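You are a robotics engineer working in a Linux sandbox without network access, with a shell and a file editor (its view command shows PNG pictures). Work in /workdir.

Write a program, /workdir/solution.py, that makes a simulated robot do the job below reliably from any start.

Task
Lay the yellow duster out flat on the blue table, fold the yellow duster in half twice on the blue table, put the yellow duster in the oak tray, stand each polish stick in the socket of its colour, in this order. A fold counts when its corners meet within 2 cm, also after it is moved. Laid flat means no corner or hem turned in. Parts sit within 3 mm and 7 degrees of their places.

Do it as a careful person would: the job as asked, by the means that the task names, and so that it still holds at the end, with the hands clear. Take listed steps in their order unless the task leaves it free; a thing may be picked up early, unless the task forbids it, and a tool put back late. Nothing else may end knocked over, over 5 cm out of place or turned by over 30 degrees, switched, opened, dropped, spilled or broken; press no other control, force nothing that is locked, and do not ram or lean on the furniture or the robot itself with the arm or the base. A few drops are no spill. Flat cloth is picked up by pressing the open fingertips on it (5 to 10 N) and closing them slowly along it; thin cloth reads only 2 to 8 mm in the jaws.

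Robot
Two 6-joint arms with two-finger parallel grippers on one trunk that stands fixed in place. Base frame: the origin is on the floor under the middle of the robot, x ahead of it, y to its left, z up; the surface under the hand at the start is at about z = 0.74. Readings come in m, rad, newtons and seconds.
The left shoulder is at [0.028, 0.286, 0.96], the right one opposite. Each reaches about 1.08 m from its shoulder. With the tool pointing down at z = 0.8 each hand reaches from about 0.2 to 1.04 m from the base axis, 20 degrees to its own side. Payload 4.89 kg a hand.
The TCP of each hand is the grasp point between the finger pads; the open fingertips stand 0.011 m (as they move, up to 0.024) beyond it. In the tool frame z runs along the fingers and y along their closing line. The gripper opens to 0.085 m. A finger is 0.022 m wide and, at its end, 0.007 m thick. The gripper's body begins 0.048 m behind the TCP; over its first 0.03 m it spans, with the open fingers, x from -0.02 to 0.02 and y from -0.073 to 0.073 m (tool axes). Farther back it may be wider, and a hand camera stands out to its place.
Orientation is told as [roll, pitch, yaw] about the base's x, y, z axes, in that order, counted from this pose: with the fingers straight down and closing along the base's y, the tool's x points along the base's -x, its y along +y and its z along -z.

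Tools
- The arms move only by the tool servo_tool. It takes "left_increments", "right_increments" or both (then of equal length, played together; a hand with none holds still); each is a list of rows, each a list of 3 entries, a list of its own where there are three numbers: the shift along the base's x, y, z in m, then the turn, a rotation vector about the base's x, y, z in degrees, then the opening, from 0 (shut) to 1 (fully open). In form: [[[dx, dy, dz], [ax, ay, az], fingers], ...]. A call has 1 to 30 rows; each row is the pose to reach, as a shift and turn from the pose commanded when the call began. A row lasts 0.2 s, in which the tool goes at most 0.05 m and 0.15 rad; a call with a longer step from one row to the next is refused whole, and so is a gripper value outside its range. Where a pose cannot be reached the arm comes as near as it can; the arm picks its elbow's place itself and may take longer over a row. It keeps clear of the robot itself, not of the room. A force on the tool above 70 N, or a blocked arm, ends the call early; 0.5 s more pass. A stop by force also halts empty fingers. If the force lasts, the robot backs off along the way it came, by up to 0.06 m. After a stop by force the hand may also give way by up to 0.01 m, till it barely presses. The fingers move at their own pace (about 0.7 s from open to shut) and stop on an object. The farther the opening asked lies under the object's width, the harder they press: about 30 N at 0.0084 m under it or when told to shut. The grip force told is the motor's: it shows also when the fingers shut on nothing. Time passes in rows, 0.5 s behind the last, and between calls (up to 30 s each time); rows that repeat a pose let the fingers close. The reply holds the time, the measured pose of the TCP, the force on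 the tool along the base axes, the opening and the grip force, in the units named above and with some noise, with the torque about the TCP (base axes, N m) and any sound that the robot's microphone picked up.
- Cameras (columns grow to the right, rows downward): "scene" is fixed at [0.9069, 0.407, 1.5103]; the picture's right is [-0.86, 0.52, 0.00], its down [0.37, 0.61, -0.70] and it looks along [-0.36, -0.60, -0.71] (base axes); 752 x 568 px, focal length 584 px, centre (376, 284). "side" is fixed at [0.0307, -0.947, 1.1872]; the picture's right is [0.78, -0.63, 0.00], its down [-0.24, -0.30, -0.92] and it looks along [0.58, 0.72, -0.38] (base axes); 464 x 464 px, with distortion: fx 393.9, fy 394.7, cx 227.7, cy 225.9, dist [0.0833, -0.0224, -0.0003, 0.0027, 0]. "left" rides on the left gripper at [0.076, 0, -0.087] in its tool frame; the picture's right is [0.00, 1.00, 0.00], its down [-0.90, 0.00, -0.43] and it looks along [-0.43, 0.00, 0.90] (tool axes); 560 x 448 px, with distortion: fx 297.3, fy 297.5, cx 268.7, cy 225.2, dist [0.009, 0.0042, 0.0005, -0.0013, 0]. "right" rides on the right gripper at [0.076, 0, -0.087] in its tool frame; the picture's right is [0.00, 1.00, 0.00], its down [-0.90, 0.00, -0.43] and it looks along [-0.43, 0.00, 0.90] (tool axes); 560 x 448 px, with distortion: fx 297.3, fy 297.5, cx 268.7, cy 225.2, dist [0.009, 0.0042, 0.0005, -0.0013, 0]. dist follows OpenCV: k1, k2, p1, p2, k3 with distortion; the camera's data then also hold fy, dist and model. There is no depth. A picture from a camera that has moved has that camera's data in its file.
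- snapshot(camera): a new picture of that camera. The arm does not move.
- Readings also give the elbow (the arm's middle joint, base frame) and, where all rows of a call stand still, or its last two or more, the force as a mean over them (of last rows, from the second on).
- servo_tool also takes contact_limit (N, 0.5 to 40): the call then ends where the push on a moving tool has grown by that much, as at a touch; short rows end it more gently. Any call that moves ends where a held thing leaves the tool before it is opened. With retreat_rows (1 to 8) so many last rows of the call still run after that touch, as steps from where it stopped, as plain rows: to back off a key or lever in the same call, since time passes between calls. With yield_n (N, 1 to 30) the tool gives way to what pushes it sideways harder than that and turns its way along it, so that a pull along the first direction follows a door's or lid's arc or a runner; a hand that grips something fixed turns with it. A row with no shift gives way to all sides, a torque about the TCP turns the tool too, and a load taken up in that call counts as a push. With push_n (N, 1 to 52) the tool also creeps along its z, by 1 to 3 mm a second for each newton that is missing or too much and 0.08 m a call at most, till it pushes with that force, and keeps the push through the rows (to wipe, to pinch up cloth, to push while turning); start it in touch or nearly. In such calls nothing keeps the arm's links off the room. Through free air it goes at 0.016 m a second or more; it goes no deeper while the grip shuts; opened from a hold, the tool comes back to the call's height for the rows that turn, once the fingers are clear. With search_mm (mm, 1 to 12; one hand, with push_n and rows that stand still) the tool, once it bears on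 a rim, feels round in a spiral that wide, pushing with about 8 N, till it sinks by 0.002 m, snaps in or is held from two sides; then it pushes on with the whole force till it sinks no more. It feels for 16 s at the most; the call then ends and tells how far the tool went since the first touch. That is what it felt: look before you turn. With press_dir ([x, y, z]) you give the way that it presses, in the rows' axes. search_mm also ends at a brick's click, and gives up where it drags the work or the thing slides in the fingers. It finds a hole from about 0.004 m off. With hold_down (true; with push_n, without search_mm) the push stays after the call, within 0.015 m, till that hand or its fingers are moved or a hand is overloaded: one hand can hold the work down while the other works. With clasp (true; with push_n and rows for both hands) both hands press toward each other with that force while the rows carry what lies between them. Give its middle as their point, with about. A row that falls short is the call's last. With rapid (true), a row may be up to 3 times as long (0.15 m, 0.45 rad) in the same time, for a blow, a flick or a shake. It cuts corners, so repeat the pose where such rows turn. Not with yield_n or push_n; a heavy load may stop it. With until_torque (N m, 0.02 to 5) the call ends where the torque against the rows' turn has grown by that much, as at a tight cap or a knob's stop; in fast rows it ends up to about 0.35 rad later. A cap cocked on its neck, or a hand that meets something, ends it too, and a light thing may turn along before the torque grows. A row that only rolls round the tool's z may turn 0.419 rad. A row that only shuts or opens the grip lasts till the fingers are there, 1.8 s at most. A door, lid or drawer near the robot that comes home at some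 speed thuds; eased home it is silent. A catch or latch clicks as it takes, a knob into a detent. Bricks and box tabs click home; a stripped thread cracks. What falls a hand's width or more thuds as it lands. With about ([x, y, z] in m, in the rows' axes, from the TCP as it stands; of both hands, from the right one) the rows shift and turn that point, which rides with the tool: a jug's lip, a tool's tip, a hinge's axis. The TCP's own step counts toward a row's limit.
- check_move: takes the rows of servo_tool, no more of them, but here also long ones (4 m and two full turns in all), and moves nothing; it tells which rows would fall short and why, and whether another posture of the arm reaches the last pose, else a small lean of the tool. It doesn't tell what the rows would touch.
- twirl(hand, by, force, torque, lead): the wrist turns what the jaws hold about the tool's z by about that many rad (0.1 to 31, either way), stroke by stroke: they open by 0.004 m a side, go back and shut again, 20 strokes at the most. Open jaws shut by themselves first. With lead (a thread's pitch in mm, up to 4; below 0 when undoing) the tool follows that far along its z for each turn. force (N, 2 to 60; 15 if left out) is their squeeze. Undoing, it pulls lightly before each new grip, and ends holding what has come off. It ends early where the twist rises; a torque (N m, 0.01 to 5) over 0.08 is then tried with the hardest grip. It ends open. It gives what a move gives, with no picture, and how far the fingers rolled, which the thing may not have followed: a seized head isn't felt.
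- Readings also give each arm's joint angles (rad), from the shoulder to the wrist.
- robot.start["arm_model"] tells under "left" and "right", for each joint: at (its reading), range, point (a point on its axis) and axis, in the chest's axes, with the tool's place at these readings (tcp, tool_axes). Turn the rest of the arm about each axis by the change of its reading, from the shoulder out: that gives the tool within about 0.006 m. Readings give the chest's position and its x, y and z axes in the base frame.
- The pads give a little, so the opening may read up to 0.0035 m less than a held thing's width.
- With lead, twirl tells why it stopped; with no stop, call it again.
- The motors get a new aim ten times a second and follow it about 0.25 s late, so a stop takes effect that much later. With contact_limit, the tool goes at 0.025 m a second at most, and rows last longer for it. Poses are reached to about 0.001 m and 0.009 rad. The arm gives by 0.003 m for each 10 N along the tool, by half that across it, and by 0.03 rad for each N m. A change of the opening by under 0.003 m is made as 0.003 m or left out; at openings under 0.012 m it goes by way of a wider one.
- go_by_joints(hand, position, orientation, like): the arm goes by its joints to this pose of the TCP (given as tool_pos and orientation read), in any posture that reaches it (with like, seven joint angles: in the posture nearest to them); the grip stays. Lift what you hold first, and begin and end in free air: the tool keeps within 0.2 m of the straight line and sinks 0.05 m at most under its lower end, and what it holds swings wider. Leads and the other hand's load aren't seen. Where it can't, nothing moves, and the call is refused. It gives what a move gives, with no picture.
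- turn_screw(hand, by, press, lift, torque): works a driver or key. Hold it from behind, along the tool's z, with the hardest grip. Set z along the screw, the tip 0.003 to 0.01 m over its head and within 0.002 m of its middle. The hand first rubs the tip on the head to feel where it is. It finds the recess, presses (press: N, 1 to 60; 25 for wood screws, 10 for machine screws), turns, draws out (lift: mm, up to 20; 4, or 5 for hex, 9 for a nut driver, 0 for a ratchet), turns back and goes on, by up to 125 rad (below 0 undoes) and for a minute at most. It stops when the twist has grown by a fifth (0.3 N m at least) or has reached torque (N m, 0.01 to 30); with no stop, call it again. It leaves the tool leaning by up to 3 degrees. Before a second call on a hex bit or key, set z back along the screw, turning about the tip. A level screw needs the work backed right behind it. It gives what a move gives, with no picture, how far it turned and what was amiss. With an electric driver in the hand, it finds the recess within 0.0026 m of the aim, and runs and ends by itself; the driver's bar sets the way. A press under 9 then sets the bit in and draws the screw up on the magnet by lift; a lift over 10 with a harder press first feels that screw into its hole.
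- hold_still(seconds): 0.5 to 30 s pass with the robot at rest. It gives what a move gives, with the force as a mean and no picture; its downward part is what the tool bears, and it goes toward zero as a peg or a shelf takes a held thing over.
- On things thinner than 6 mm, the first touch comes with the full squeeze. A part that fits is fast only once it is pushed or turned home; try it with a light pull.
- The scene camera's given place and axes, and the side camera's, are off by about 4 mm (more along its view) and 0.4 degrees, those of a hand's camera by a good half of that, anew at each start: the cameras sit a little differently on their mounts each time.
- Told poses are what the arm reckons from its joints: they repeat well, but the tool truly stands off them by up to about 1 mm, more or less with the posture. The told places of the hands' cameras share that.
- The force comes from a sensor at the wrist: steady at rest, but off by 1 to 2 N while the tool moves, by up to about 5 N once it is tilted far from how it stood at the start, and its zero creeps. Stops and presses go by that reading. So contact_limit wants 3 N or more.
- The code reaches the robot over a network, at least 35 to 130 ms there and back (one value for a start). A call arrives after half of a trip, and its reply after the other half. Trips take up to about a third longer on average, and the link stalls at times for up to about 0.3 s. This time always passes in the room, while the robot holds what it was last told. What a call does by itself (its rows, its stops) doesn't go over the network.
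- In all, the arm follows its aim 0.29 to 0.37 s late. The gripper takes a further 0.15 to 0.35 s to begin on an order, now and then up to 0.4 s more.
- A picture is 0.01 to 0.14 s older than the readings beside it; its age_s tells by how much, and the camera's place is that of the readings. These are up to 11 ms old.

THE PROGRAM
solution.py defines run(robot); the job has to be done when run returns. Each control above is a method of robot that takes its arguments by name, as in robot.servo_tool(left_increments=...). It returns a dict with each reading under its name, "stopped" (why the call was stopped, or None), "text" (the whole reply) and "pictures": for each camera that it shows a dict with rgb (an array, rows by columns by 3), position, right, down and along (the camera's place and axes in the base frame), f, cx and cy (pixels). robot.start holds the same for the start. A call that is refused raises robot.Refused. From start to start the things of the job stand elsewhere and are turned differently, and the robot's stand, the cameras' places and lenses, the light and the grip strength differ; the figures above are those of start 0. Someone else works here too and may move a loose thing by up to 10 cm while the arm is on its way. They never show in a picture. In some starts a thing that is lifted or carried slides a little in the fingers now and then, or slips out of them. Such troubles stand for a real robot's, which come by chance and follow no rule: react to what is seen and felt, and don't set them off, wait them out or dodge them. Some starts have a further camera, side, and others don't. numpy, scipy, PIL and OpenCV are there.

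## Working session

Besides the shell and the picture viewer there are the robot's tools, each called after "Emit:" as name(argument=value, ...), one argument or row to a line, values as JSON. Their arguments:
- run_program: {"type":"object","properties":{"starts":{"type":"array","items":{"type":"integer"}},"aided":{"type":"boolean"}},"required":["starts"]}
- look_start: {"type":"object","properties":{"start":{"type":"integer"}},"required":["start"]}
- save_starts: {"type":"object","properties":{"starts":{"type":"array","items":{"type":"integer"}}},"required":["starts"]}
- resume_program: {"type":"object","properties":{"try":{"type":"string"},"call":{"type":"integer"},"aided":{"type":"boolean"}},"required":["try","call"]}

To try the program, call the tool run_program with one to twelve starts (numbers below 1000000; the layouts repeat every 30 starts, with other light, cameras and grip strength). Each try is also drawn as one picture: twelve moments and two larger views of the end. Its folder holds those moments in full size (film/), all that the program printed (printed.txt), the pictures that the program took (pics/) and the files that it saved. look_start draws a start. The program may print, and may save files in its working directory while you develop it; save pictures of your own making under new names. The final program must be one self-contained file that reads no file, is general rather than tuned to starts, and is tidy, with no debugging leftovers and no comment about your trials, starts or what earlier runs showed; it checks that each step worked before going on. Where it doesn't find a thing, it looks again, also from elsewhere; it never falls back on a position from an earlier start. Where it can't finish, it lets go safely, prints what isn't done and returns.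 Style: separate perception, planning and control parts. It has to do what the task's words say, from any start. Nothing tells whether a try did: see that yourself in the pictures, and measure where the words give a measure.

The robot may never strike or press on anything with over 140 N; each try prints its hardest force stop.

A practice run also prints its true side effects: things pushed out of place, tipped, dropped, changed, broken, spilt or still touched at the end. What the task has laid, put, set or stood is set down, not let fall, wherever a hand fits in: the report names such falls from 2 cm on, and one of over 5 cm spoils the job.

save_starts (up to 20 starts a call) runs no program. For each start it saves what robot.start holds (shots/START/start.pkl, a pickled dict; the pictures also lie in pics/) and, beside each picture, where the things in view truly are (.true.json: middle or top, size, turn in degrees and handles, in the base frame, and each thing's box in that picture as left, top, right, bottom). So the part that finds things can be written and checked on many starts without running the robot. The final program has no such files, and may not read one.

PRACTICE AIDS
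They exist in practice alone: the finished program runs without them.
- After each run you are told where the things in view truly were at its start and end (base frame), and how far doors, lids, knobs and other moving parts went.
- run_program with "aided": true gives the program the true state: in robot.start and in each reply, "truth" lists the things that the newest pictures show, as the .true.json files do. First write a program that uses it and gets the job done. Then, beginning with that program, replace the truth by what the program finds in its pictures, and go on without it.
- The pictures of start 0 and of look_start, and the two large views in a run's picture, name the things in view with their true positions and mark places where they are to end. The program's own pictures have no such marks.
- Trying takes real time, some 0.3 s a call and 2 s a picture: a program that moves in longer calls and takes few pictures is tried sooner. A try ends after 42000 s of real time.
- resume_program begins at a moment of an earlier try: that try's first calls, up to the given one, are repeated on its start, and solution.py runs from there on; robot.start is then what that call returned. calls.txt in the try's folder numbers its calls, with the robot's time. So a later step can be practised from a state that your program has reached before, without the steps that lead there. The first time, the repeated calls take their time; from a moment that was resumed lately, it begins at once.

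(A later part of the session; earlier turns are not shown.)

```bash
cd /workdir && cat src/b_percep.py
```

```text
# ---------------------------------------------------------------------------------------------
# Perception
# ---------------------------------------------------------------------------------------------

Stick = namedtuple("Stick", "place axis fit")                   # axis is None while it stands upright
Socket = namedtuple("Socket", "place fit filled")
Tip = namedtuple("Tip", "index place angle sides bluntness merit")


class Tray(namedtuple("Tray", "place along")):
    def border(self, margin=0.0):
        return box(self.place, self.along, TRAY_SIDE + 2 * margin, TRAY_SIDE + 2 * margin)


class Stand(namedtuple("Stand", "place along sockets")):
    def border(self, margin=0.0):
        return box(self.place, self.along, 4 * SOCKET_PITCH + 2 * margin, SOCKET_PITCH + 2 * margin)

    def moved_to(self, colour, place):
        """The stand shifted so that the socket of this colour is at the place."""
        shift = place - self.sockets[colour]
        return Stand(self.place + shift, self.along, {name: socket + shift for name, socket in self.sockets.items()})


class Grid:
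    """A square raster on the table; rows run along x and columns along y."""

    def __init__(self, centre, half, step):
        self.start, self.step = np.asarray(centre, float) - half, step
        ticks = np.arange(round(2 * half / step)) * step
        self.places = np.stack(np.meshgrid(ticks, ticks, indexing="ij"), -1) + self.start

    def fill(self, polygon):
        mask = np.zeros(self.places.shape[:2], np.uint8)
        cv2.fillPoly(mask, [np.int32(np.round((polygon - self.start) / self.step))[:, ::-1].copy()], 1)
        return mask > 0

    def borders(self, mask):
        """Outlines of the mask's patches, the largest first."""
        found = cv2.findContours(np.uint8(mask), cv2.RETR_EXTERNAL, cv2.CHAIN_APPROX_NONE)[0]
        return [c[:, 0, ::-1] * self.step + self.start for c in sorted(found, key=cv2.contourArea, reverse=True)]


def disc(radius):
    return cv2.getStructuringElement(cv2.MORPH_ELLIPSE, (2 * radius + 1, 2 * radius + 1))


def opened(mask, radius):
    return cv2.morphologyEx(np.uint8(mask), cv2.MORPH_OPEN, disc(radius)) > 0


def closed(mask, radius):
    return cv2.morphologyEx(np.uint8(mask), cv2.MORPH_CLOSE, disc(radius)) > 0


def grown(mask, radius):
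    return cv2.dilate(np.uint8(mask), disc(radius)) > 0


class View:
    """One picture, its camera model and its colour masks.

    offset corrects the camera's told place along the picture's right and down;
    fingers says that it is a hand camera, whose lower corners show the gripper.
    """

    def __init__(self, picture, offset=(0.0, 0.0), fingers=False):
        u, _, vt = np.linalg.svd(np.array([picture["right"], picture["down"], picture["along"]], float))
        self.axes = u @ vt
        self.origin = np.array(picture["position"], float) + np.array(offset) @ self.axes[:2]
        f, cx, cy = picture["f"], picture["cx"], picture["cy"]
        self.matrix = np.array([[f, 0, cx], [0, picture.get("fy", f), cy], [0, 0, 1]], float)
        self.distortion = np.array(picture.get("dist", np.zeros(5)), float)
        rows, columns = np.indices(picture["rgb"].shape[:2])
        gripper = ((rows > cy + 0.11 * f) & (abs(columns - cx) > 0.27 * f)) | (rows > cy + 0.6 * f)
        self.clear = np.pad(~(gripper & fingers)[2:-2, 2:-2], 2)
        rgb = cv2.GaussianBlur(np.float32(picture["rgb"]), (0, 0), 0.8) + 4
        self.pallor = rgb.min(-1)
        self.shade = np.log(np.float32(picture["rgb"][..., :2]).sum(-1) + 8)
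        self.masks = {colour: mask & self.clear for colour, mask in self.sort_colours(rgb).items()}

    @staticmethod
    def sort_colours(rgb):
        """Masks by colour; pale ones are judged against the table's own blue, which carries the colour cast."""
        r, g, b = np.moveaxis(rgb, -1, 0)
        table = (b > 1.06 * r) & (b > g) & (b > 45)
        usual = np.median(rgb[table], 0) if table.sum() > 500 else np.array([115.0, 128.0, 147.0])
        warmth = np.log(r / b * usual[2] / usual[0])
        blueness = np.where(table, b + g - 2 * r, usual[2] + usual[1] - 2 * usual[0])
        small = cv2.resize(np.uint8(np.clip(blueness, 0, 255)), None, fx=0.25, fy=0.25, interpolation=cv2.INTER_AREA)
        nearby = cv2.resize(cv2.medianBlur(small, 41), r.shape[::-1])
        red = (r > 1.28 * g) & (g - b < 0.3 * (r - b)) & (r > 45)
        green = (g > 1.08 * r) & (g > 1.15 * b) & (g > 25)
        warm = (warmth > 0.56) & (r > 40) & ~red & ~green
        return {"table": table, "red": red, "green": green, "warm": warm,
                "blue": table & (blueness - nearby > 32) & (g * usual[0] > 1.05 * r * usual[1]),
                "white": (warmth > 0.17) & ~warm & (r > 0.95 * b) & (r < 1.2 * g) & (g > 0.68 * usual[1]) & ~green,
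                "yellow": warm & (g > 0.72 * r) & (g - b > 0.72 * (r - b)) & (b < 0.62 * g)}

    def project(self, points):
        c = (np.asarray(points, float) - self.origin) @ self.axes.T
        x, y = (c[..., i] / np.maximum(c[..., 2], 1e-3) for i in (0, 1))
        k1, k2, p1, p2, k3 = self.distortion
        rr = np.minimum(x * x + y * y, 2.5)
        gain = 1 + rr * (k1 + rr * (k2 + rr * k3))
        bent = np.stack([x * gain + 2 * p1 * x * y + p2 * (rr + 2 * x * x),
                         y * gain + 2 * p2 * x * y + p1 * (rr + 2 * y * y)], -1)
        return bent * np.diag(self.matrix)[:2] + self.matrix[:2, 2]

    def place_of(self, pixel, height):
        """Where the pixel's ray is this high over the table."""
        x, y = cv2.undistortPoints(np.float64(pixel).reshape(1, 1, 2), self.matrix, self.distortion).ravel()
        ray = np.array([x, y, 1]) @ self.axes
        return (self.origin + ray * (TABLE_Z + height - self.origin[2]) / min(ray[2], -1e-3))[:2]

    def slant(self, place):
        """How far the line of sight to a place runs sideways for each metre that it falls."""
        return (place - self.origin[:2]) / (self.origin[2] - TABLE_Z)

    def on_grid(self, image, grid, height):
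        """An image of this view laid onto the grid, for things at this height."""
        points = np.dstack([grid.places, np.full(grid.places.shape[:2], TABLE_Z + height)])
        pixels = np.float32(np.clip(self.project(points), -10, 5000))
        return cv2.remap(np.float32(image), pixels[..., 0], pixels[..., 1], cv2.INTER_LINEAR)

    def from_above(self, mask, grid, height=0.0):
        return self.on_grid(mask, grid, height) > 0.5

    def silhouette(self, points):
        """The mask of the pixels that a convex body covers."""
        hull = cv2.convexHull(np.int32(np.clip(np.round(self.project(points)), -5000, 5000)))
        return cv2.fillConvexPoly(np.zeros(self.clear.shape, np.uint8), hull, 1) > 0


def camera_offset(views, places):
    """The error of a hand camera's place, from where two of its views put the same thing."""
    shifts = [view.axes[:2, :2] + np.outer(view.axes[:2, 2], view.slant(place)) for view, place in zip(views, places)]
    return np.linalg.solve((shifts[0] - shifts[1]).T, places[1] - places[0])


# Table, tray, stand and sticks

def find_table(views):
    """The rectangle of the blue top, as far as the views show it."""
    grid = Grid((0.8, 0.0), 1.2, 0.005)
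    borders = grid.borders(np.any([opened(view.from_above(view.masks["table"], grid), 5) for view in views], 0))
    if not borders or area_of(borders[0]) < 0.05:
        return None
    top, limits = grid.fill(borders[0]), []
    for lines in (top.T, top):
        lines = lines[lines.sum(1) > 20]
        limits.append((np.percentile(lines.argmax(1), 15), len(top) - 1 - np.percentile(lines[:, ::-1].argmax(1), 15)))
    low, high = np.array(limits).T * grid.step + grid.start
    return box((low + high) / 2, AHEAD, *(high - low))


def find_tray(view, table):
    """The wooden square on the table, or None if the view does not show all of it."""
    grid = Grid(table.mean(0), 0.7, 0.002)
    warm, pale, yellow = (view.from_above(view.masks[name], grid, TRAY_HEIGHT) & grid.fill(table)
                          for name in ("warm", "white", "yellow"))
    for wood in (warm, warm | opened(pale, 4)):         # in strong light parts of it are nearly white
        for patch in filter(lambda border: area_of(border) > 0.04, grid.borders(closed(wood, 1))):
            for border in grid.borders(opened(grid.fill(patch), 18)):
                centre, size, angle = cv2.minAreaRect(np.float32(border))
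                square = max(abs(np.array(size) - TRAY_SIDE)) < 0.018 and area_of(border) > 0.88 * size[0] * size[1]
                if square and yellow[grid.fill(border)].mean() < 0.7:
                    return Tray(np.array(centre, float), toward(wrap(np.radians(angle), np.pi / 2)))
    return None


RIM = np.array([toward(angle) for angle in np.arange(20) * np.pi / 10])


def upright_cylinder(place, radius, low, high):
    return np.array([above(place + radius * spoke, height) for height in (low, high) for spoke in RIM])


def standing_stick(place, floor=0.0):
    return upright_cylinder(place, STICK_RADIUS, floor, floor + STICK_LENGTH)


def socket_ring(place, margin=0.0):
    return upright_cylinder(place, SOCKET_RADIUS + margin, SOCKET_FLOOR, SOCKET_TOP)


def filled_socket(place):
    return np.vstack([socket_ring(place), standing_stick(place, SOCKET_FLOOR)])


def lying_stick(pose):
    """pose holds the place of its middle and the heading of its axis, as an arc at its end."""
    axis = toward(pose[2] / STICK_LENGTH)
    return np.array([above(pose[:2] + axis * end + across(axis) * STICK_RADIUS * x, STICK_RADIUS * (1 + y))
                     for end in (-STICK_LENGTH / 2, STICK_LENGTH / 2) for x, y in RIM])


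def overlap(view, patch, points):
    """Shared over joint area of a convex patch of pixels and the outline of a convex body."""
    body = cv2.convexHull(np.float32(view.project(points)))
    shared = cv2.intersectConvexConvex(patch, body)[0]
    return shared / (cv2.contourArea(patch) + cv2.contourArea(body) - shared)


def fit_body(view, patch, shape, guess):
    """The parameters with which a shape covers the patch best, and how well it does."""
    simplex = np.vstack([guess, guess + 0.004 * np.eye(len(guess))])
    best = minimize(lambda p: -overlap(view, patch, shape(p)), guess, method="Nelder-Mead",
                    options={"initial_simplex": simplex, "xatol": 2e-4, "fatol": 2e-3, "maxfev": 80})
    return best.x, -best.fun


def stands_out(view, patch):
    """Whether a patch is clearly paler than what is round it."""
    inside = cv2.fillConvexPoly(np.zeros(view.clear.shape, np.uint8), np.int32(patch), 1) > 0
    return np.percentile(view.pallor[inside], 85) > 1.2 * np.median(view.pallor[grown(inside, 6) & ~grown(inside, 2)])


def colour_patches(view, colour, table, within=True):
    """Convex patches of a colour that are wholly in view, over the table, and of a stick's or socket's size."""
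    cut_off = grown(~view.clear, 1)
    masks = [opened(view.masks[colour] & within, 1 + (colour == "white"))]
    if colour == "white" and masks[0].any():            # glare can make grey things pale, but less so than white ones
        masks += [opened(masks[0] & (view.shade > level), 1) for level in np.log([200, 260, 320, 380, 440])]
    for border in (b for mask in masks for b in cv2.findContours(np.uint8(mask), cv2.RETR_EXTERNAL, cv2.CHAIN_APPROX_NONE)[0]):
        patch = cv2.convexHull(np.float32(border))
        moments = cv2.moments(patch)
        if moments["m00"] < 40 or cut_off[border[:, 0, 1], border[:, 0, 0]].any():
            continue
        middle = np.array([moments["m10"], moments["m01"]]) / moments["m00"]
        place = view.place_of(middle, 0.03)
        size = moments["m00"] * (norm(above(place, 0.03) - view.origin) / view.matrix[0, 0]) ** 2
        if depth_in(table, place) > -0.01 and 3e-4 < size < 5e-3 and (colour != "white" or stands_out(view, patch)):
            yield patch, middle


def shows_stick_top(view, colour, place):
    """Whether the top of a stick is seen over the socket at this place, about as light as the socket's rim."""
    grid = Grid(place, 0.022, 0.001)
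    radii, height = norm(grid.places - place), SOCKET_FLOOR + STICK_LENGTH
    rim = np.median(view.on_grid(view.shade, grid, SOCKET_TOP)[abs(radii - SOCKET_RADIUS + 0.0025) < 0.001])
    top = view.from_above(view.masks[colour], grid, height) & (view.on_grid(view.shade, grid, height) > rim - 0.25)
    return top[radii < 0.75 * STICK_RADIUS].mean() > 0.85


def socket_candidates(view, colour, table):
    found = []
    for patch, middle in colour_patches(view, colour, table):
        place, fit = fit_body(view, patch, filled_socket, view.place_of(middle, 0.03))
        if fit > 0.8 and shows_stick_top(view, colour, place):
            found.append(Socket(place, fit, True))
        else:
            found.append(Socket(*fit_body(view, patch, socket_ring, view.place_of(middle, 0.018)), False))
    return [socket for socket in found if socket.fit > 0.65]


def find_socket(view, colour, table):
    """The socket of this colour, empty or with its stick; or None."""
    good = [socket for socket in socket_candidates(view, colour, table) if socket.fit > 0.8]
    return max(good, key=lambda socket: socket.fit, default=None)


def find_stand(view, table):
    """The row of four empty sockets; a single unclear one is told from the other three if it lies between them."""
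    slots = (np.arange(4) - 1.5) * SOCKET_PITCH
    found = {colour: socket_candidates(view, colour, table) for colour in COLOURS}
    best, best_score = None, 2.0
    for first, last in permutations(COLOURS, 2):
        for a, b in product(found[first], found[last]):
            if abs(norm(b.place - a.place) - 3 * SOCKET_PITCH) > 0.01:
                continue
            for inner in permutations(set(COLOURS) - {first, last}):
                order, along = (first, *inner, last), unit(b.place - a.place)
                expected = (a.place + b.place) / 2 + np.outer(slots, along)
                near = [[s for s in found[colour] if norm(s.place - place) < 0.008] for colour, place in zip(order, expected)]
                seen = [(slot, max(sockets, key=lambda s: s.fit)) for slot, sockets in zip(slots, near) if sockets]
                score = sum(socket.fit for _, socket in seen)
                if score > best_score:
                    middle = np.average([socket.place - slot * along for slot, socket in seen], 0,
                                        [socket.fit ** 8 for _, socket in seen])
                    best, best_score = Stand(middle, along, dict(zip(order, middle + np.outer(slots, along)))), score
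    return best


def find_stick(view, colour, table, stand):
    """The stick of this colour, upright or lying, anywhere but on the stand; None if it is not seen well.

    From a slant the two ways of lying look much alike, and upright is preferred the more.
    """
    found = []
    for patch, middle in colour_patches(view, colour, table, ~view.silhouette(socket_ring(stand.sockets[colour], 0.004))):
        place, fit = fit_body(view, patch, standing_stick, view.place_of(middle, STICK_LENGTH / 2))
        level = np.array([view.place_of(pixel, STICK_RADIUS) for pixel in patch[:, 0]])
        guess = np.r_[view.place_of(middle, STICK_RADIUS), heading(fit_line(level)[1]) * STICK_LENGTH]
        pose, lying_fit = fit_body(view, patch, lying_stick, guess)
        if lying_fit > fit + 0.05 + 0.15 * norm(view.slant(place)):
            found.append(Stick(pose[:2], toward(pose[2] / STICK_LENGTH), lying_fit))
        else:
            found.append(Stick(place, None, fit))
    good = [stick for stick in found if stick.fit > 0.72 and depth_in(stand.border(), stick.place) < 0]
    return max(good, key=lambda stick: stick.fit, default=None)


# The duster

class Outline:
    """The duster's outline on the table, counter-clockwise in even steps."""

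    STEP = 0.002

    def __init__(self, border, view, height):
        if cv2.contourArea(np.float32(border), True) < 0:
            border = border[::-1]
        border = sum(np.roll(border, k, 0) for k in range(-2, 3)) / 5
        ring = np.vstack([border, border[:1]])
        run = np.r_[0, np.cumsum(norm(np.diff(ring, axis=0)))]
        self.points = np.stack([np.interp(np.arange(0, run[-1], self.STEP), run, ring[:, i]) for i in (0, 1)], 1)
        self.area = area_of(self.points)
        self.cover = self.area / CLOTH_SIDE ** 2
        centre, size, angle = cv2.minAreaRect(np.float32(self.points))
        self.place = np.array(centre, float)
        self.length, self.width = max(size), min(size)
        self.along = toward(np.radians(angle) + (size[0] < size[1]) * np.pi / 2)
        self.grid = Grid(self.place, 0.3, 0.001)
        inside = self.grid.fill(self.points)
        self.whole = view.from_above(view.clear, self.grid, height)[grown(inside, 4)].all()
        self.depths = cv2.distanceTransform(np.uint8(inside), cv2.DIST_L2, 5) * self.grid.step
        self.inner = self.depths > 0.004
        shade, weight = view.on_grid(view.shade, self.grid, height), np.float32(self.inner)
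        fine, coarse = (cv2.GaussianBlur(shade * weight, (0, 0), blur) / (cv2.GaussianBlur(weight, (0, 0), blur) + 1e-4)
                        for blur in (1.5, 6))
        self.wrinkles = abs(fine - coarse)
        self.tips = self.find_tips()

    def depth(self, places):
        """How far these places lie inside the outline."""
        cells = np.clip(np.int32(np.round((places - self.grid.start) / self.grid.step)), 0, len(self.depths) - 1)
        return self.depths[cells[..., 0], cells[..., 1]]

    def roughness(self, a, b, reach):
        """How wrinkled the cloth looks near the line from a to b; smooth cloth gives less than 1."""
        near = gap_to_segment(self.grid.places[self.inner][::7], a, b) < reach
        return self.wrinkles[self.inner][::7][near].mean() / 0.013 if near.any() else 3.0

    def stretch(self, first, last):
        """The points from one index on to another."""
        return self.points[(first + np.arange((last - first) % len(self.points) + 1)) % len(self.points)]

    def tip_at(self, index):
        """The bend of the outline at an index; merit tells how much it looks like one of the duster's own corners."""
        ahead = fit_line(self.stretch(index + 3, index + 14))
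        behind = fit_line(self.stretch(index - 14, index - 3)[::-1])
        angle = (heading(behind[1]) - heading(ahead[1])) % (2 * np.pi)
        bluntness = norm(self.points - crossing(ahead, behind)).min()
        place = self.points[index]
        doubt = self.roughness(place, place, 0.06) * np.exp(2 * abs(angle - np.pi / 2)) * (1 + (bluntness / 0.006) ** 2)
        return Tip(index, place, angle, (ahead[1], behind[1]), bluntness, 1 / (1 + 0.7 * doubt))

    def find_tips(self):
        onward, before = np.roll(self.points, -7, 0) - self.points, self.points - np.roll(self.points, 7, 0)
        bend = wrap(heading(onward.T) - heading(before.T))
        peak = np.all([bend >= np.roll(bend, k) for k in range(-9, 10)], 0)
        return [self.tip_at(index) for index in np.flatnonzero(peak & (bend > 0.45))]

    def bow(self, first, last):
        """How far the outline between two indices leaves the straight line."""
        points = self.stretch(first, last)
        return gap_to_segment(points, points[0], points[-1]).max()

    def hem_end(self, tip, sense):
        """Where the straight hem ends that leaves a tip counter-clockwise (sense 1) or clockwise (-1)."""
        steps = 10
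        while steps * self.STEP < CLOTH_SIDE and self.bow(*(tip.index, tip.index + sense * steps)[::sense]) < 0.008:
            steps += 2
        return self.tip_at((tip.index + sense * (steps - 4)) % len(self.points))

    def corners(self):
        """The bends that stand out farthest toward the corners of the bounding rectangle, counter-clockwise."""
        diagonals = [toward(heading(self.along) + np.pi / 4 + k * np.pi / 2) for k in range(4)]
        return [self.tip_at(int(np.argmax(self.points @ diagonal))) for diagonal in diagonals]

    def frame(self):
        """The corners, counter-clockwise, in which the straight lines along the four sides cross."""
        ends = [corner.index for corner in self.corners()]
        sides = [self.stretch(first, last) for first, last in zip(ends, np.roll(ends, -1))]
        lines = [fit_line(side[len(side) // 8:len(side) - len(side) // 8]) for side in sides]
        return np.array([crossing(lines[k - 1], lines[k]) for k in range(4)])

    def edge_point(self, place, outward):
        """Where the line from a place inside the outline leaves it."""
        offsets = self.points - place
        return place + outward * (offsets[abs(offsets @ across(outward)) < 0.012] @ outward).max()


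def find_cloth(view, table, tray, height=0.003):
    """The outline of the largest yellow patch; off the wood its pale and shaded parts count too."""
    coarse = Grid(table.mean(0), 0.75, 0.005)
    patches = coarse.borders(opened(view.from_above(view.masks["yellow"], coarse, height), 1))
    patches = [p for p in patches if area_of(p) > 0.003 and depth_in(table, p.mean(0)) > -0.05]
    if not patches:
        return None
    grid = Grid(patches[0].mean(0), 0.33, 0.001)
    yellow = closed(opened(view.from_above(view.masks["yellow"], grid, height), 2), 4)
    off_wood = grid.fill(table - 0.008 * np.sign(table - table.mean(0))) & ~grid.fill(tray.border(0.02))
    cloth = opened(yellow | (view.from_above(view.masks["warm"], grid, height) & off_wood), 1)
    border = max(grid.borders(cloth), key=lambda b: (grid.fill(b) & yellow).sum())
    return Outline(border, view, height)


def lies_flat(outline):
    """Whether the outline is the full square, with no hem and no corner turned in."""
    frame = outline.frame()
    sides, diagonals = norm(frame - np.roll(frame, 1, 0)), norm(frame[:2] - frame[2:])
    return (outline.cover > 0.94 and sides.min() > CLOTH_SIDE - 0.012 and abs(diagonals[0] - diagonals[1]) < 0.012
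            and all(norm(outline.points - corner).min() < 0.0105 for corner in frame))


def is_folded(outline, times):
    """Whether the outline is that of the duster folded in half so many times, its layers edge on edge."""
    length, width = CLOTH_SIDE / times, CLOTH_SIDE / 2
    return (-0.012 < outline.length - length < 0.011 and -0.012 < outline.width - width < 0.008
            and outline.area > (0.94, 0.905)[times - 1] * outline.length * outline.width)
```

```bash
cd /workdir && cat src/z_dev.py dev/ed.py dev/entry.py dev/t13.py dev/t22.py dev/seq.py
```

```text
# ===================== dev harness =====================
import os, sys, time, json, traceback
_LOG = open("log.txt", "a") if "runs" in os.getcwd() else sys.stdout
_S = {"t": 0, "truth": [], "n": 0, "t0": time.time()}
def _r(x):
    if isinstance(x, (np.ndarray, float, np.floating)): return np.round(x, 3).tolist()
    if isinstance(x, dict): return {k: _r(v) for k, v in x.items()}
    if isinstance(x, (list, tuple)): return [_r(v) for v in x]
    return x
def log(*a): print("[%5.1f|%4d|%d]" % (_S["t"], time.time() - _S["t0"], _S.get("calls", 0)), *[_r(x) for x in a], file=_LOG, flush=True)
def truth_of(name):
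    t = next((t for t in _S["truth"] or [] if t["name"] == name), None)
    return t and (t["centre"], t.get("tilt"))
def peek(arms, cam): arms.robot.snapshot(camera=cam)
def _cloth(): return next((t for t in _S["truth"] or [] if t["name"] == "yellow duster"), None)
def log_cloth(o):
    c = _cloth(); k = o.corners(); p = np.array([x.place for x in k])
    log("CLOTH pic%d cover %.2f rect %d x %d fill %.2f whole %d" % (_S["n"], o.cover, o.length * 1e3, o.width * 1e3, o.area / o.length / o.width, o.whole),
        "sides", np.int32(norm(p - np.roll(p, 1, 0)) * 1e3), "diag", np.int32(norm(p[:2] - p[2:]) * 1e3), "blunt", np.int32([x.bluntness * 1e3 for x in k]), "ang", np.int32([np.degrees(x.angle) for x in k]))
    if c:
        oc = np.array(c["own_corners"]); D = norm(oc[:, None] - oc[None])
        log("   true open %.2f top %d" % (c["lies_open"], (c["top_z"] - .74) * 1e3), "gaps", np.int32(D[np.triu_indices(4, 1)] * 1e3), "z", np.int32((oc[:, 2] - .74) * 1e3))
    _S["outline"] = o; _draw()
def _draw(lift=None):
    o = _S["outline"]; v = View(_S["pic"]); g = Grid(o.place, 0.24, 0.001)
    px = np.float32(v.project(np.dstack([g.places, np.full(g.places.shape[:2], TABLE_Z + .003)])))
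    im = cv2.remap(_S["pic"]["rgb"], px[..., 0], px[..., 1], cv2.INTER_LINEAR)[..., ::-1].copy()
    u = lambda p: tuple(int(x) for x in ((np.array(p[:2]) - g.start) / g.step)[::-1])
    for t in o.tips: cv2.putText(im, "%d" % (t.merit * 9.99), u(t.place - unit(t.sides[0] + t.sides[1]) * .012), 0, .5, (0, 0, 0), 1)
    if _cloth():
        for i, k in enumerate(_cloth()["own_corners"]): cv2.circle(im, u(k), 3 + int(abs(k[2] - .74) * 300), (0, 0, 255), 1 if k[2] > .745 else -1)
    for h in (lift.holds.values() if lift else []):
        for s in (1, -1): c = h.place + h.closing * s * .0265; cv2.line(im, u(c + across(h.closing) * .011), u(c - across(h.closing) * .011), (255, 0, 0), 4)
    cv2.imwrite("c%03d.jpg" % _S["n"], im)
def log_lift(lift): log("LIFT", {h: (p.point[:2], p.yaw, norm(p.lean)) for h, p in lift.poses.items()}); _draw(lift)
class _Robot:
    def __init__(s, robot):
        s._r = robot; s.Refused = robot.Refused; s.start = dict(robot.start)
        if "left_tool_pos" not in s.start: s.start.update(robot.hold_still(seconds=0.5))
        if len(s.start.get("pictures") or {}) < 3: s.start["pictures"] = {"scene": robot.snapshot(camera="scene")["pictures"]["scene"]}
    def __getattr__(s, name):
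        def call(**kw):
            r = getattr(s._r, name)(**kw); _S["t"] = r.get("t", _S["t"]); _S["calls"] = _S.get("calls", 0) + 1
            if name == "snapshot":
                _S["n"] += 1; _S["truth"] = r.get("truth"); _S["pic"] = p = r["pictures"][kw["camera"]]
                d = {k: (v.tolist() if isinstance(v, np.ndarray) else v) for k, v in p.items() if k != "rgb"}; d["truth"] = _S["truth"]
                f = "p%03d_%s" % (_S["n"], kw["camera"]); cv2.imwrite(f + ".png", p["rgb"][..., ::-1]); json.dump(d, open(f + ".json", "w"))
            return r
        return call
_run = run
def run(robot):
    sys.path.insert(0, "/workdir/dev"); ns = dict(globals())
    try:
        exec(open("/workdir/dev/entry.py").read(), ns); ns["entry"](_Robot(robot))
    except Exception: log(traceback.format_exc()[-900:])
    log("END")
def sub(path, old, new):
    s = open(path).read(); assert s.count(old) == 1, (path, old[:60], s.count(old)); open(path, 'w').write(s.replace(old, new))
def between(path, a, b, new):
    s = open(path).read(); i = s.index(a); j = s.index(b, i) if b else len(s); open(path, 'w').write(s[:i] + new + s[j:])
H, P, C, D, J, Z = ('/workdir/src/' + f + '.py' for f in ('a_head', 'b_percep', 'c_plan', 'd_control', 'e_job', 'z_dev'))
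def entry(robot):
    exec(open('/workdir/dev/xp.py').read(), globals())
    q = open('/workdir/dev/queue.txt').read().strip().split('\n')
    open('/workdir/dev/queue.txt', 'w').write('\n'.join(q[1:]))
    log("EXP", q[0]); setup(robot); exec(q[0], globals())
import sys; sys.path.insert(0,'/workdir/dev')
from t5 import *
from solution import _r
class Fake(Outline):
    def __init__(s,c,along,l,w):
        b=box(c,along,l,w); s.points=np.vstack([np.linspace(p,q,int(norm(p-q)/.002),endpoint=False) for p,q in zip(b,np.roll(b,-1,0))]); s.place=c; s.along=along; s.b=b
    def frame(s): return s.b
    def depth(s,p): return np.array([depth_in(s.b,q) for q in np.atleast_2d(p)])
for n in range(30):
    tb=TB[n]; table=box(tb,AHEAD,.68,1.21); TT={}
    for f in glob.glob('shots/%d/pics/*.true.json'%n): TT.update({t['name']:t for t in json.load(open(f))['things']})
    tray=Tray(np.array(TT['oak tray']['centre'][:2]),toward(np.radians(TT['oak tray']['yaw']))); stand=Stand(tb+[-.01,-.29],LEFTWARD,{})
    lane=plan_lane(table,tray,stand); f=first_fold_facing(lane); o=Fake(lane.home,across(toward(f)),.3,.15); s=plan_second_fold(o,lane); t=''
    if not s:
        g=lane.for_span(.14).home; w=plan_turn(o,wrap(lane.facing-f+np.pi/2),g,lambda p:True); a=w and w['left'][-1].yaw-w['left'][0].yaw; t='turn %s'%_r(a)
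        o=Fake(g,across(toward(f+(a or 0))),.3,.15); s=plan_second_fold(o,lane); t+=' gap %.3f'%min(-depth_in(tray.border(),p) for p in o.points)
    sc=s and plan_scoop(Fake(s.place,AHEAD,.15,.15),tray)
    print(n,t,s and _r(norm(s.poses['right'].lean)),_r(s.place[1]-lane.middle),sc and '%s%.1f%+d%s'%(sc.hand[0],sc.clamp.roll,sc.clamp.yaw,'xy'[int(sc.inward[0]==0)]),end=' | ')
# offsets by layer. fold 1: top minus bottom corner (toward the crease, leftward) at left/right end. fold 2, tray: layers top..bottom
import sys,re; sys.path.insert(0,'/workdir/dev')
from t5 import *
o=lambda X:' '.join('%3d'%v for v in np.round(np.ravel(X)*1e3))
def rounds(d):
    def oc(n): return np.array([t for t in json.load(open(glob.glob(d+'/p%03d*.json'%n)[0]))['truth'] if t['name']=='yellow duster'][0]['own_corners'])
    for sec in open(d+'/log.txt').read().split('FLAT')[1:]:
        sec=re.split('AGAIN|TRAY',sec)[0]; P={}; want=None
        for l in sec.splitlines():
            if m:=re.search(r'CLOTH pic(\d+)',l):
                last=int(m[1])
                if want: P[want]=last; want=None
            elif '] LIFT' in l: P['flat']=last; want='f1'
            elif '] fold2' in l: P['strip']=last
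            elif '] held' in l: want='f2'
            elif '] relaid' in l: want='re'
            elif '] laid' in l: want='tray'
        yield P,{k:oc(n) for k,n in P.items()},sec
def order(T):
    c=T['flat'].mean(0); near=np.argsort(T['flat'][:,0])[:2]; S=T['strip'][:,:2]
    pair=lambda i:[j for j in np.argsort(norm(S-S[i])) if j!=i][0]
    a,b=sorted(near,key=lambda i:S[i]@toward(-.77)); return [a,pair(a),pair(b),b]
if __name__=='__main__':
  for d in [x for r in sys.argv[1:] for x in sorted(glob.glob('runs/%s_start*'%r))]:
    for P,T,sec in rounds(d):
        if 'strip' not in T or 'flat' not in T: continue
        L=order(T); S=T['strip'][:,:2]; f=unit(S[L[2]]-S[L[1]]); n=across(f); s=d.split('start')[1]+' f1 '+o([[(S[L[i]]-S[L[j]])@v for v in (n,-f)] for i,j in ((0,1),(3,2))])
        for k in ('f2','re','tray'):
            if k in T:
                B=T[k]; c=np.array([t for t in json.load(open(glob.glob(d+'/p%03d*.json'%P[k])[0]))['truth'] if t['name']=='yellow duster'][0]['centre'][:2])
                u=turned(unit(c-B.mean(0)[:2]),-np.pi/4); X=(B[L]-B[L[1:3]].mean(0))[:,:2]
                s+=' |%s x %s y %s z%2d g%2d'%(k[0],o(X@u),o(X@across(u)),np.ptp(B[:,2])*1e3,norm(B[:,None]-B).max()*1e3)
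        print(s)
import sys,re,glob
for d in sorted(glob.glob('runs/%s_start*'%sys.argv[1]),key=lambda d:int(d.split('start')[1])):
    out=[]; flat=False
    for l in open(d+'/log.txt'):
        if m:=re.search(r'true open ([\d.]+).*gaps \[(.*?)\]',l):
            g=sorted(map(int,m[2].split(','))); o=float(m[1])
            out.append('%d'%(o*100) if not flat or o>.8 else 'g%d'%(g[1] if o>.42 else g[5]))
        elif 'LIFT' in l: out.append('B' if 'left' in l and 'right' in l else 'one')
        elif m:=re.search(r'\] span ([\d.]+)',l): out[-1]+='%d'%(float(m[1])*100)
        elif flat and (m:=re.search(r'\] pinch (.*)',l)): out.append('w'+'/'.join('%.1f'%x[1] for x in eval(m[1])))
        elif flat and (m:=re.search(r'\] again (\w)\w+ ([\d.]+)',l)): out.append(m[1]+m[2])
        elif m:=re.search(r'\] (clamp|scoop|laid) ([\d.]+) ([\d.]+)',l): out.append('%s%s(%d)'%(m[1][0].upper(),m[2],float(m[3])))
        elif '] slide' in l: out.append('s')
        elif '] iron' in l: out.append('i')
        elif '] turn' in l: out.append('t')
        elif 'STOP' in l: out.append('!'+('slip' if 'left the tool' in l else 'srch' if 'sank' in l or 'search' in l else 'STOP'))
        elif 'SHORT' in l: out.append('!short')
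        elif m:=re.search(r'\[ *(\d+).*\] (FLAT|AGAIN ?\w*|TRAY \w+|TROUBLE.*|DONE.*)',l): out.append(m[2]+'@'+m[1]); flat=m[2]=='FLAT'
        elif re.search(r'Error|Trouble:',l): out.append(l.strip()[:70])
    o=[x for i,x in enumerate(out) if i==0 or x!=out[i-1]]
    print(d.split('start')[1]+':',' '.join(o))
```

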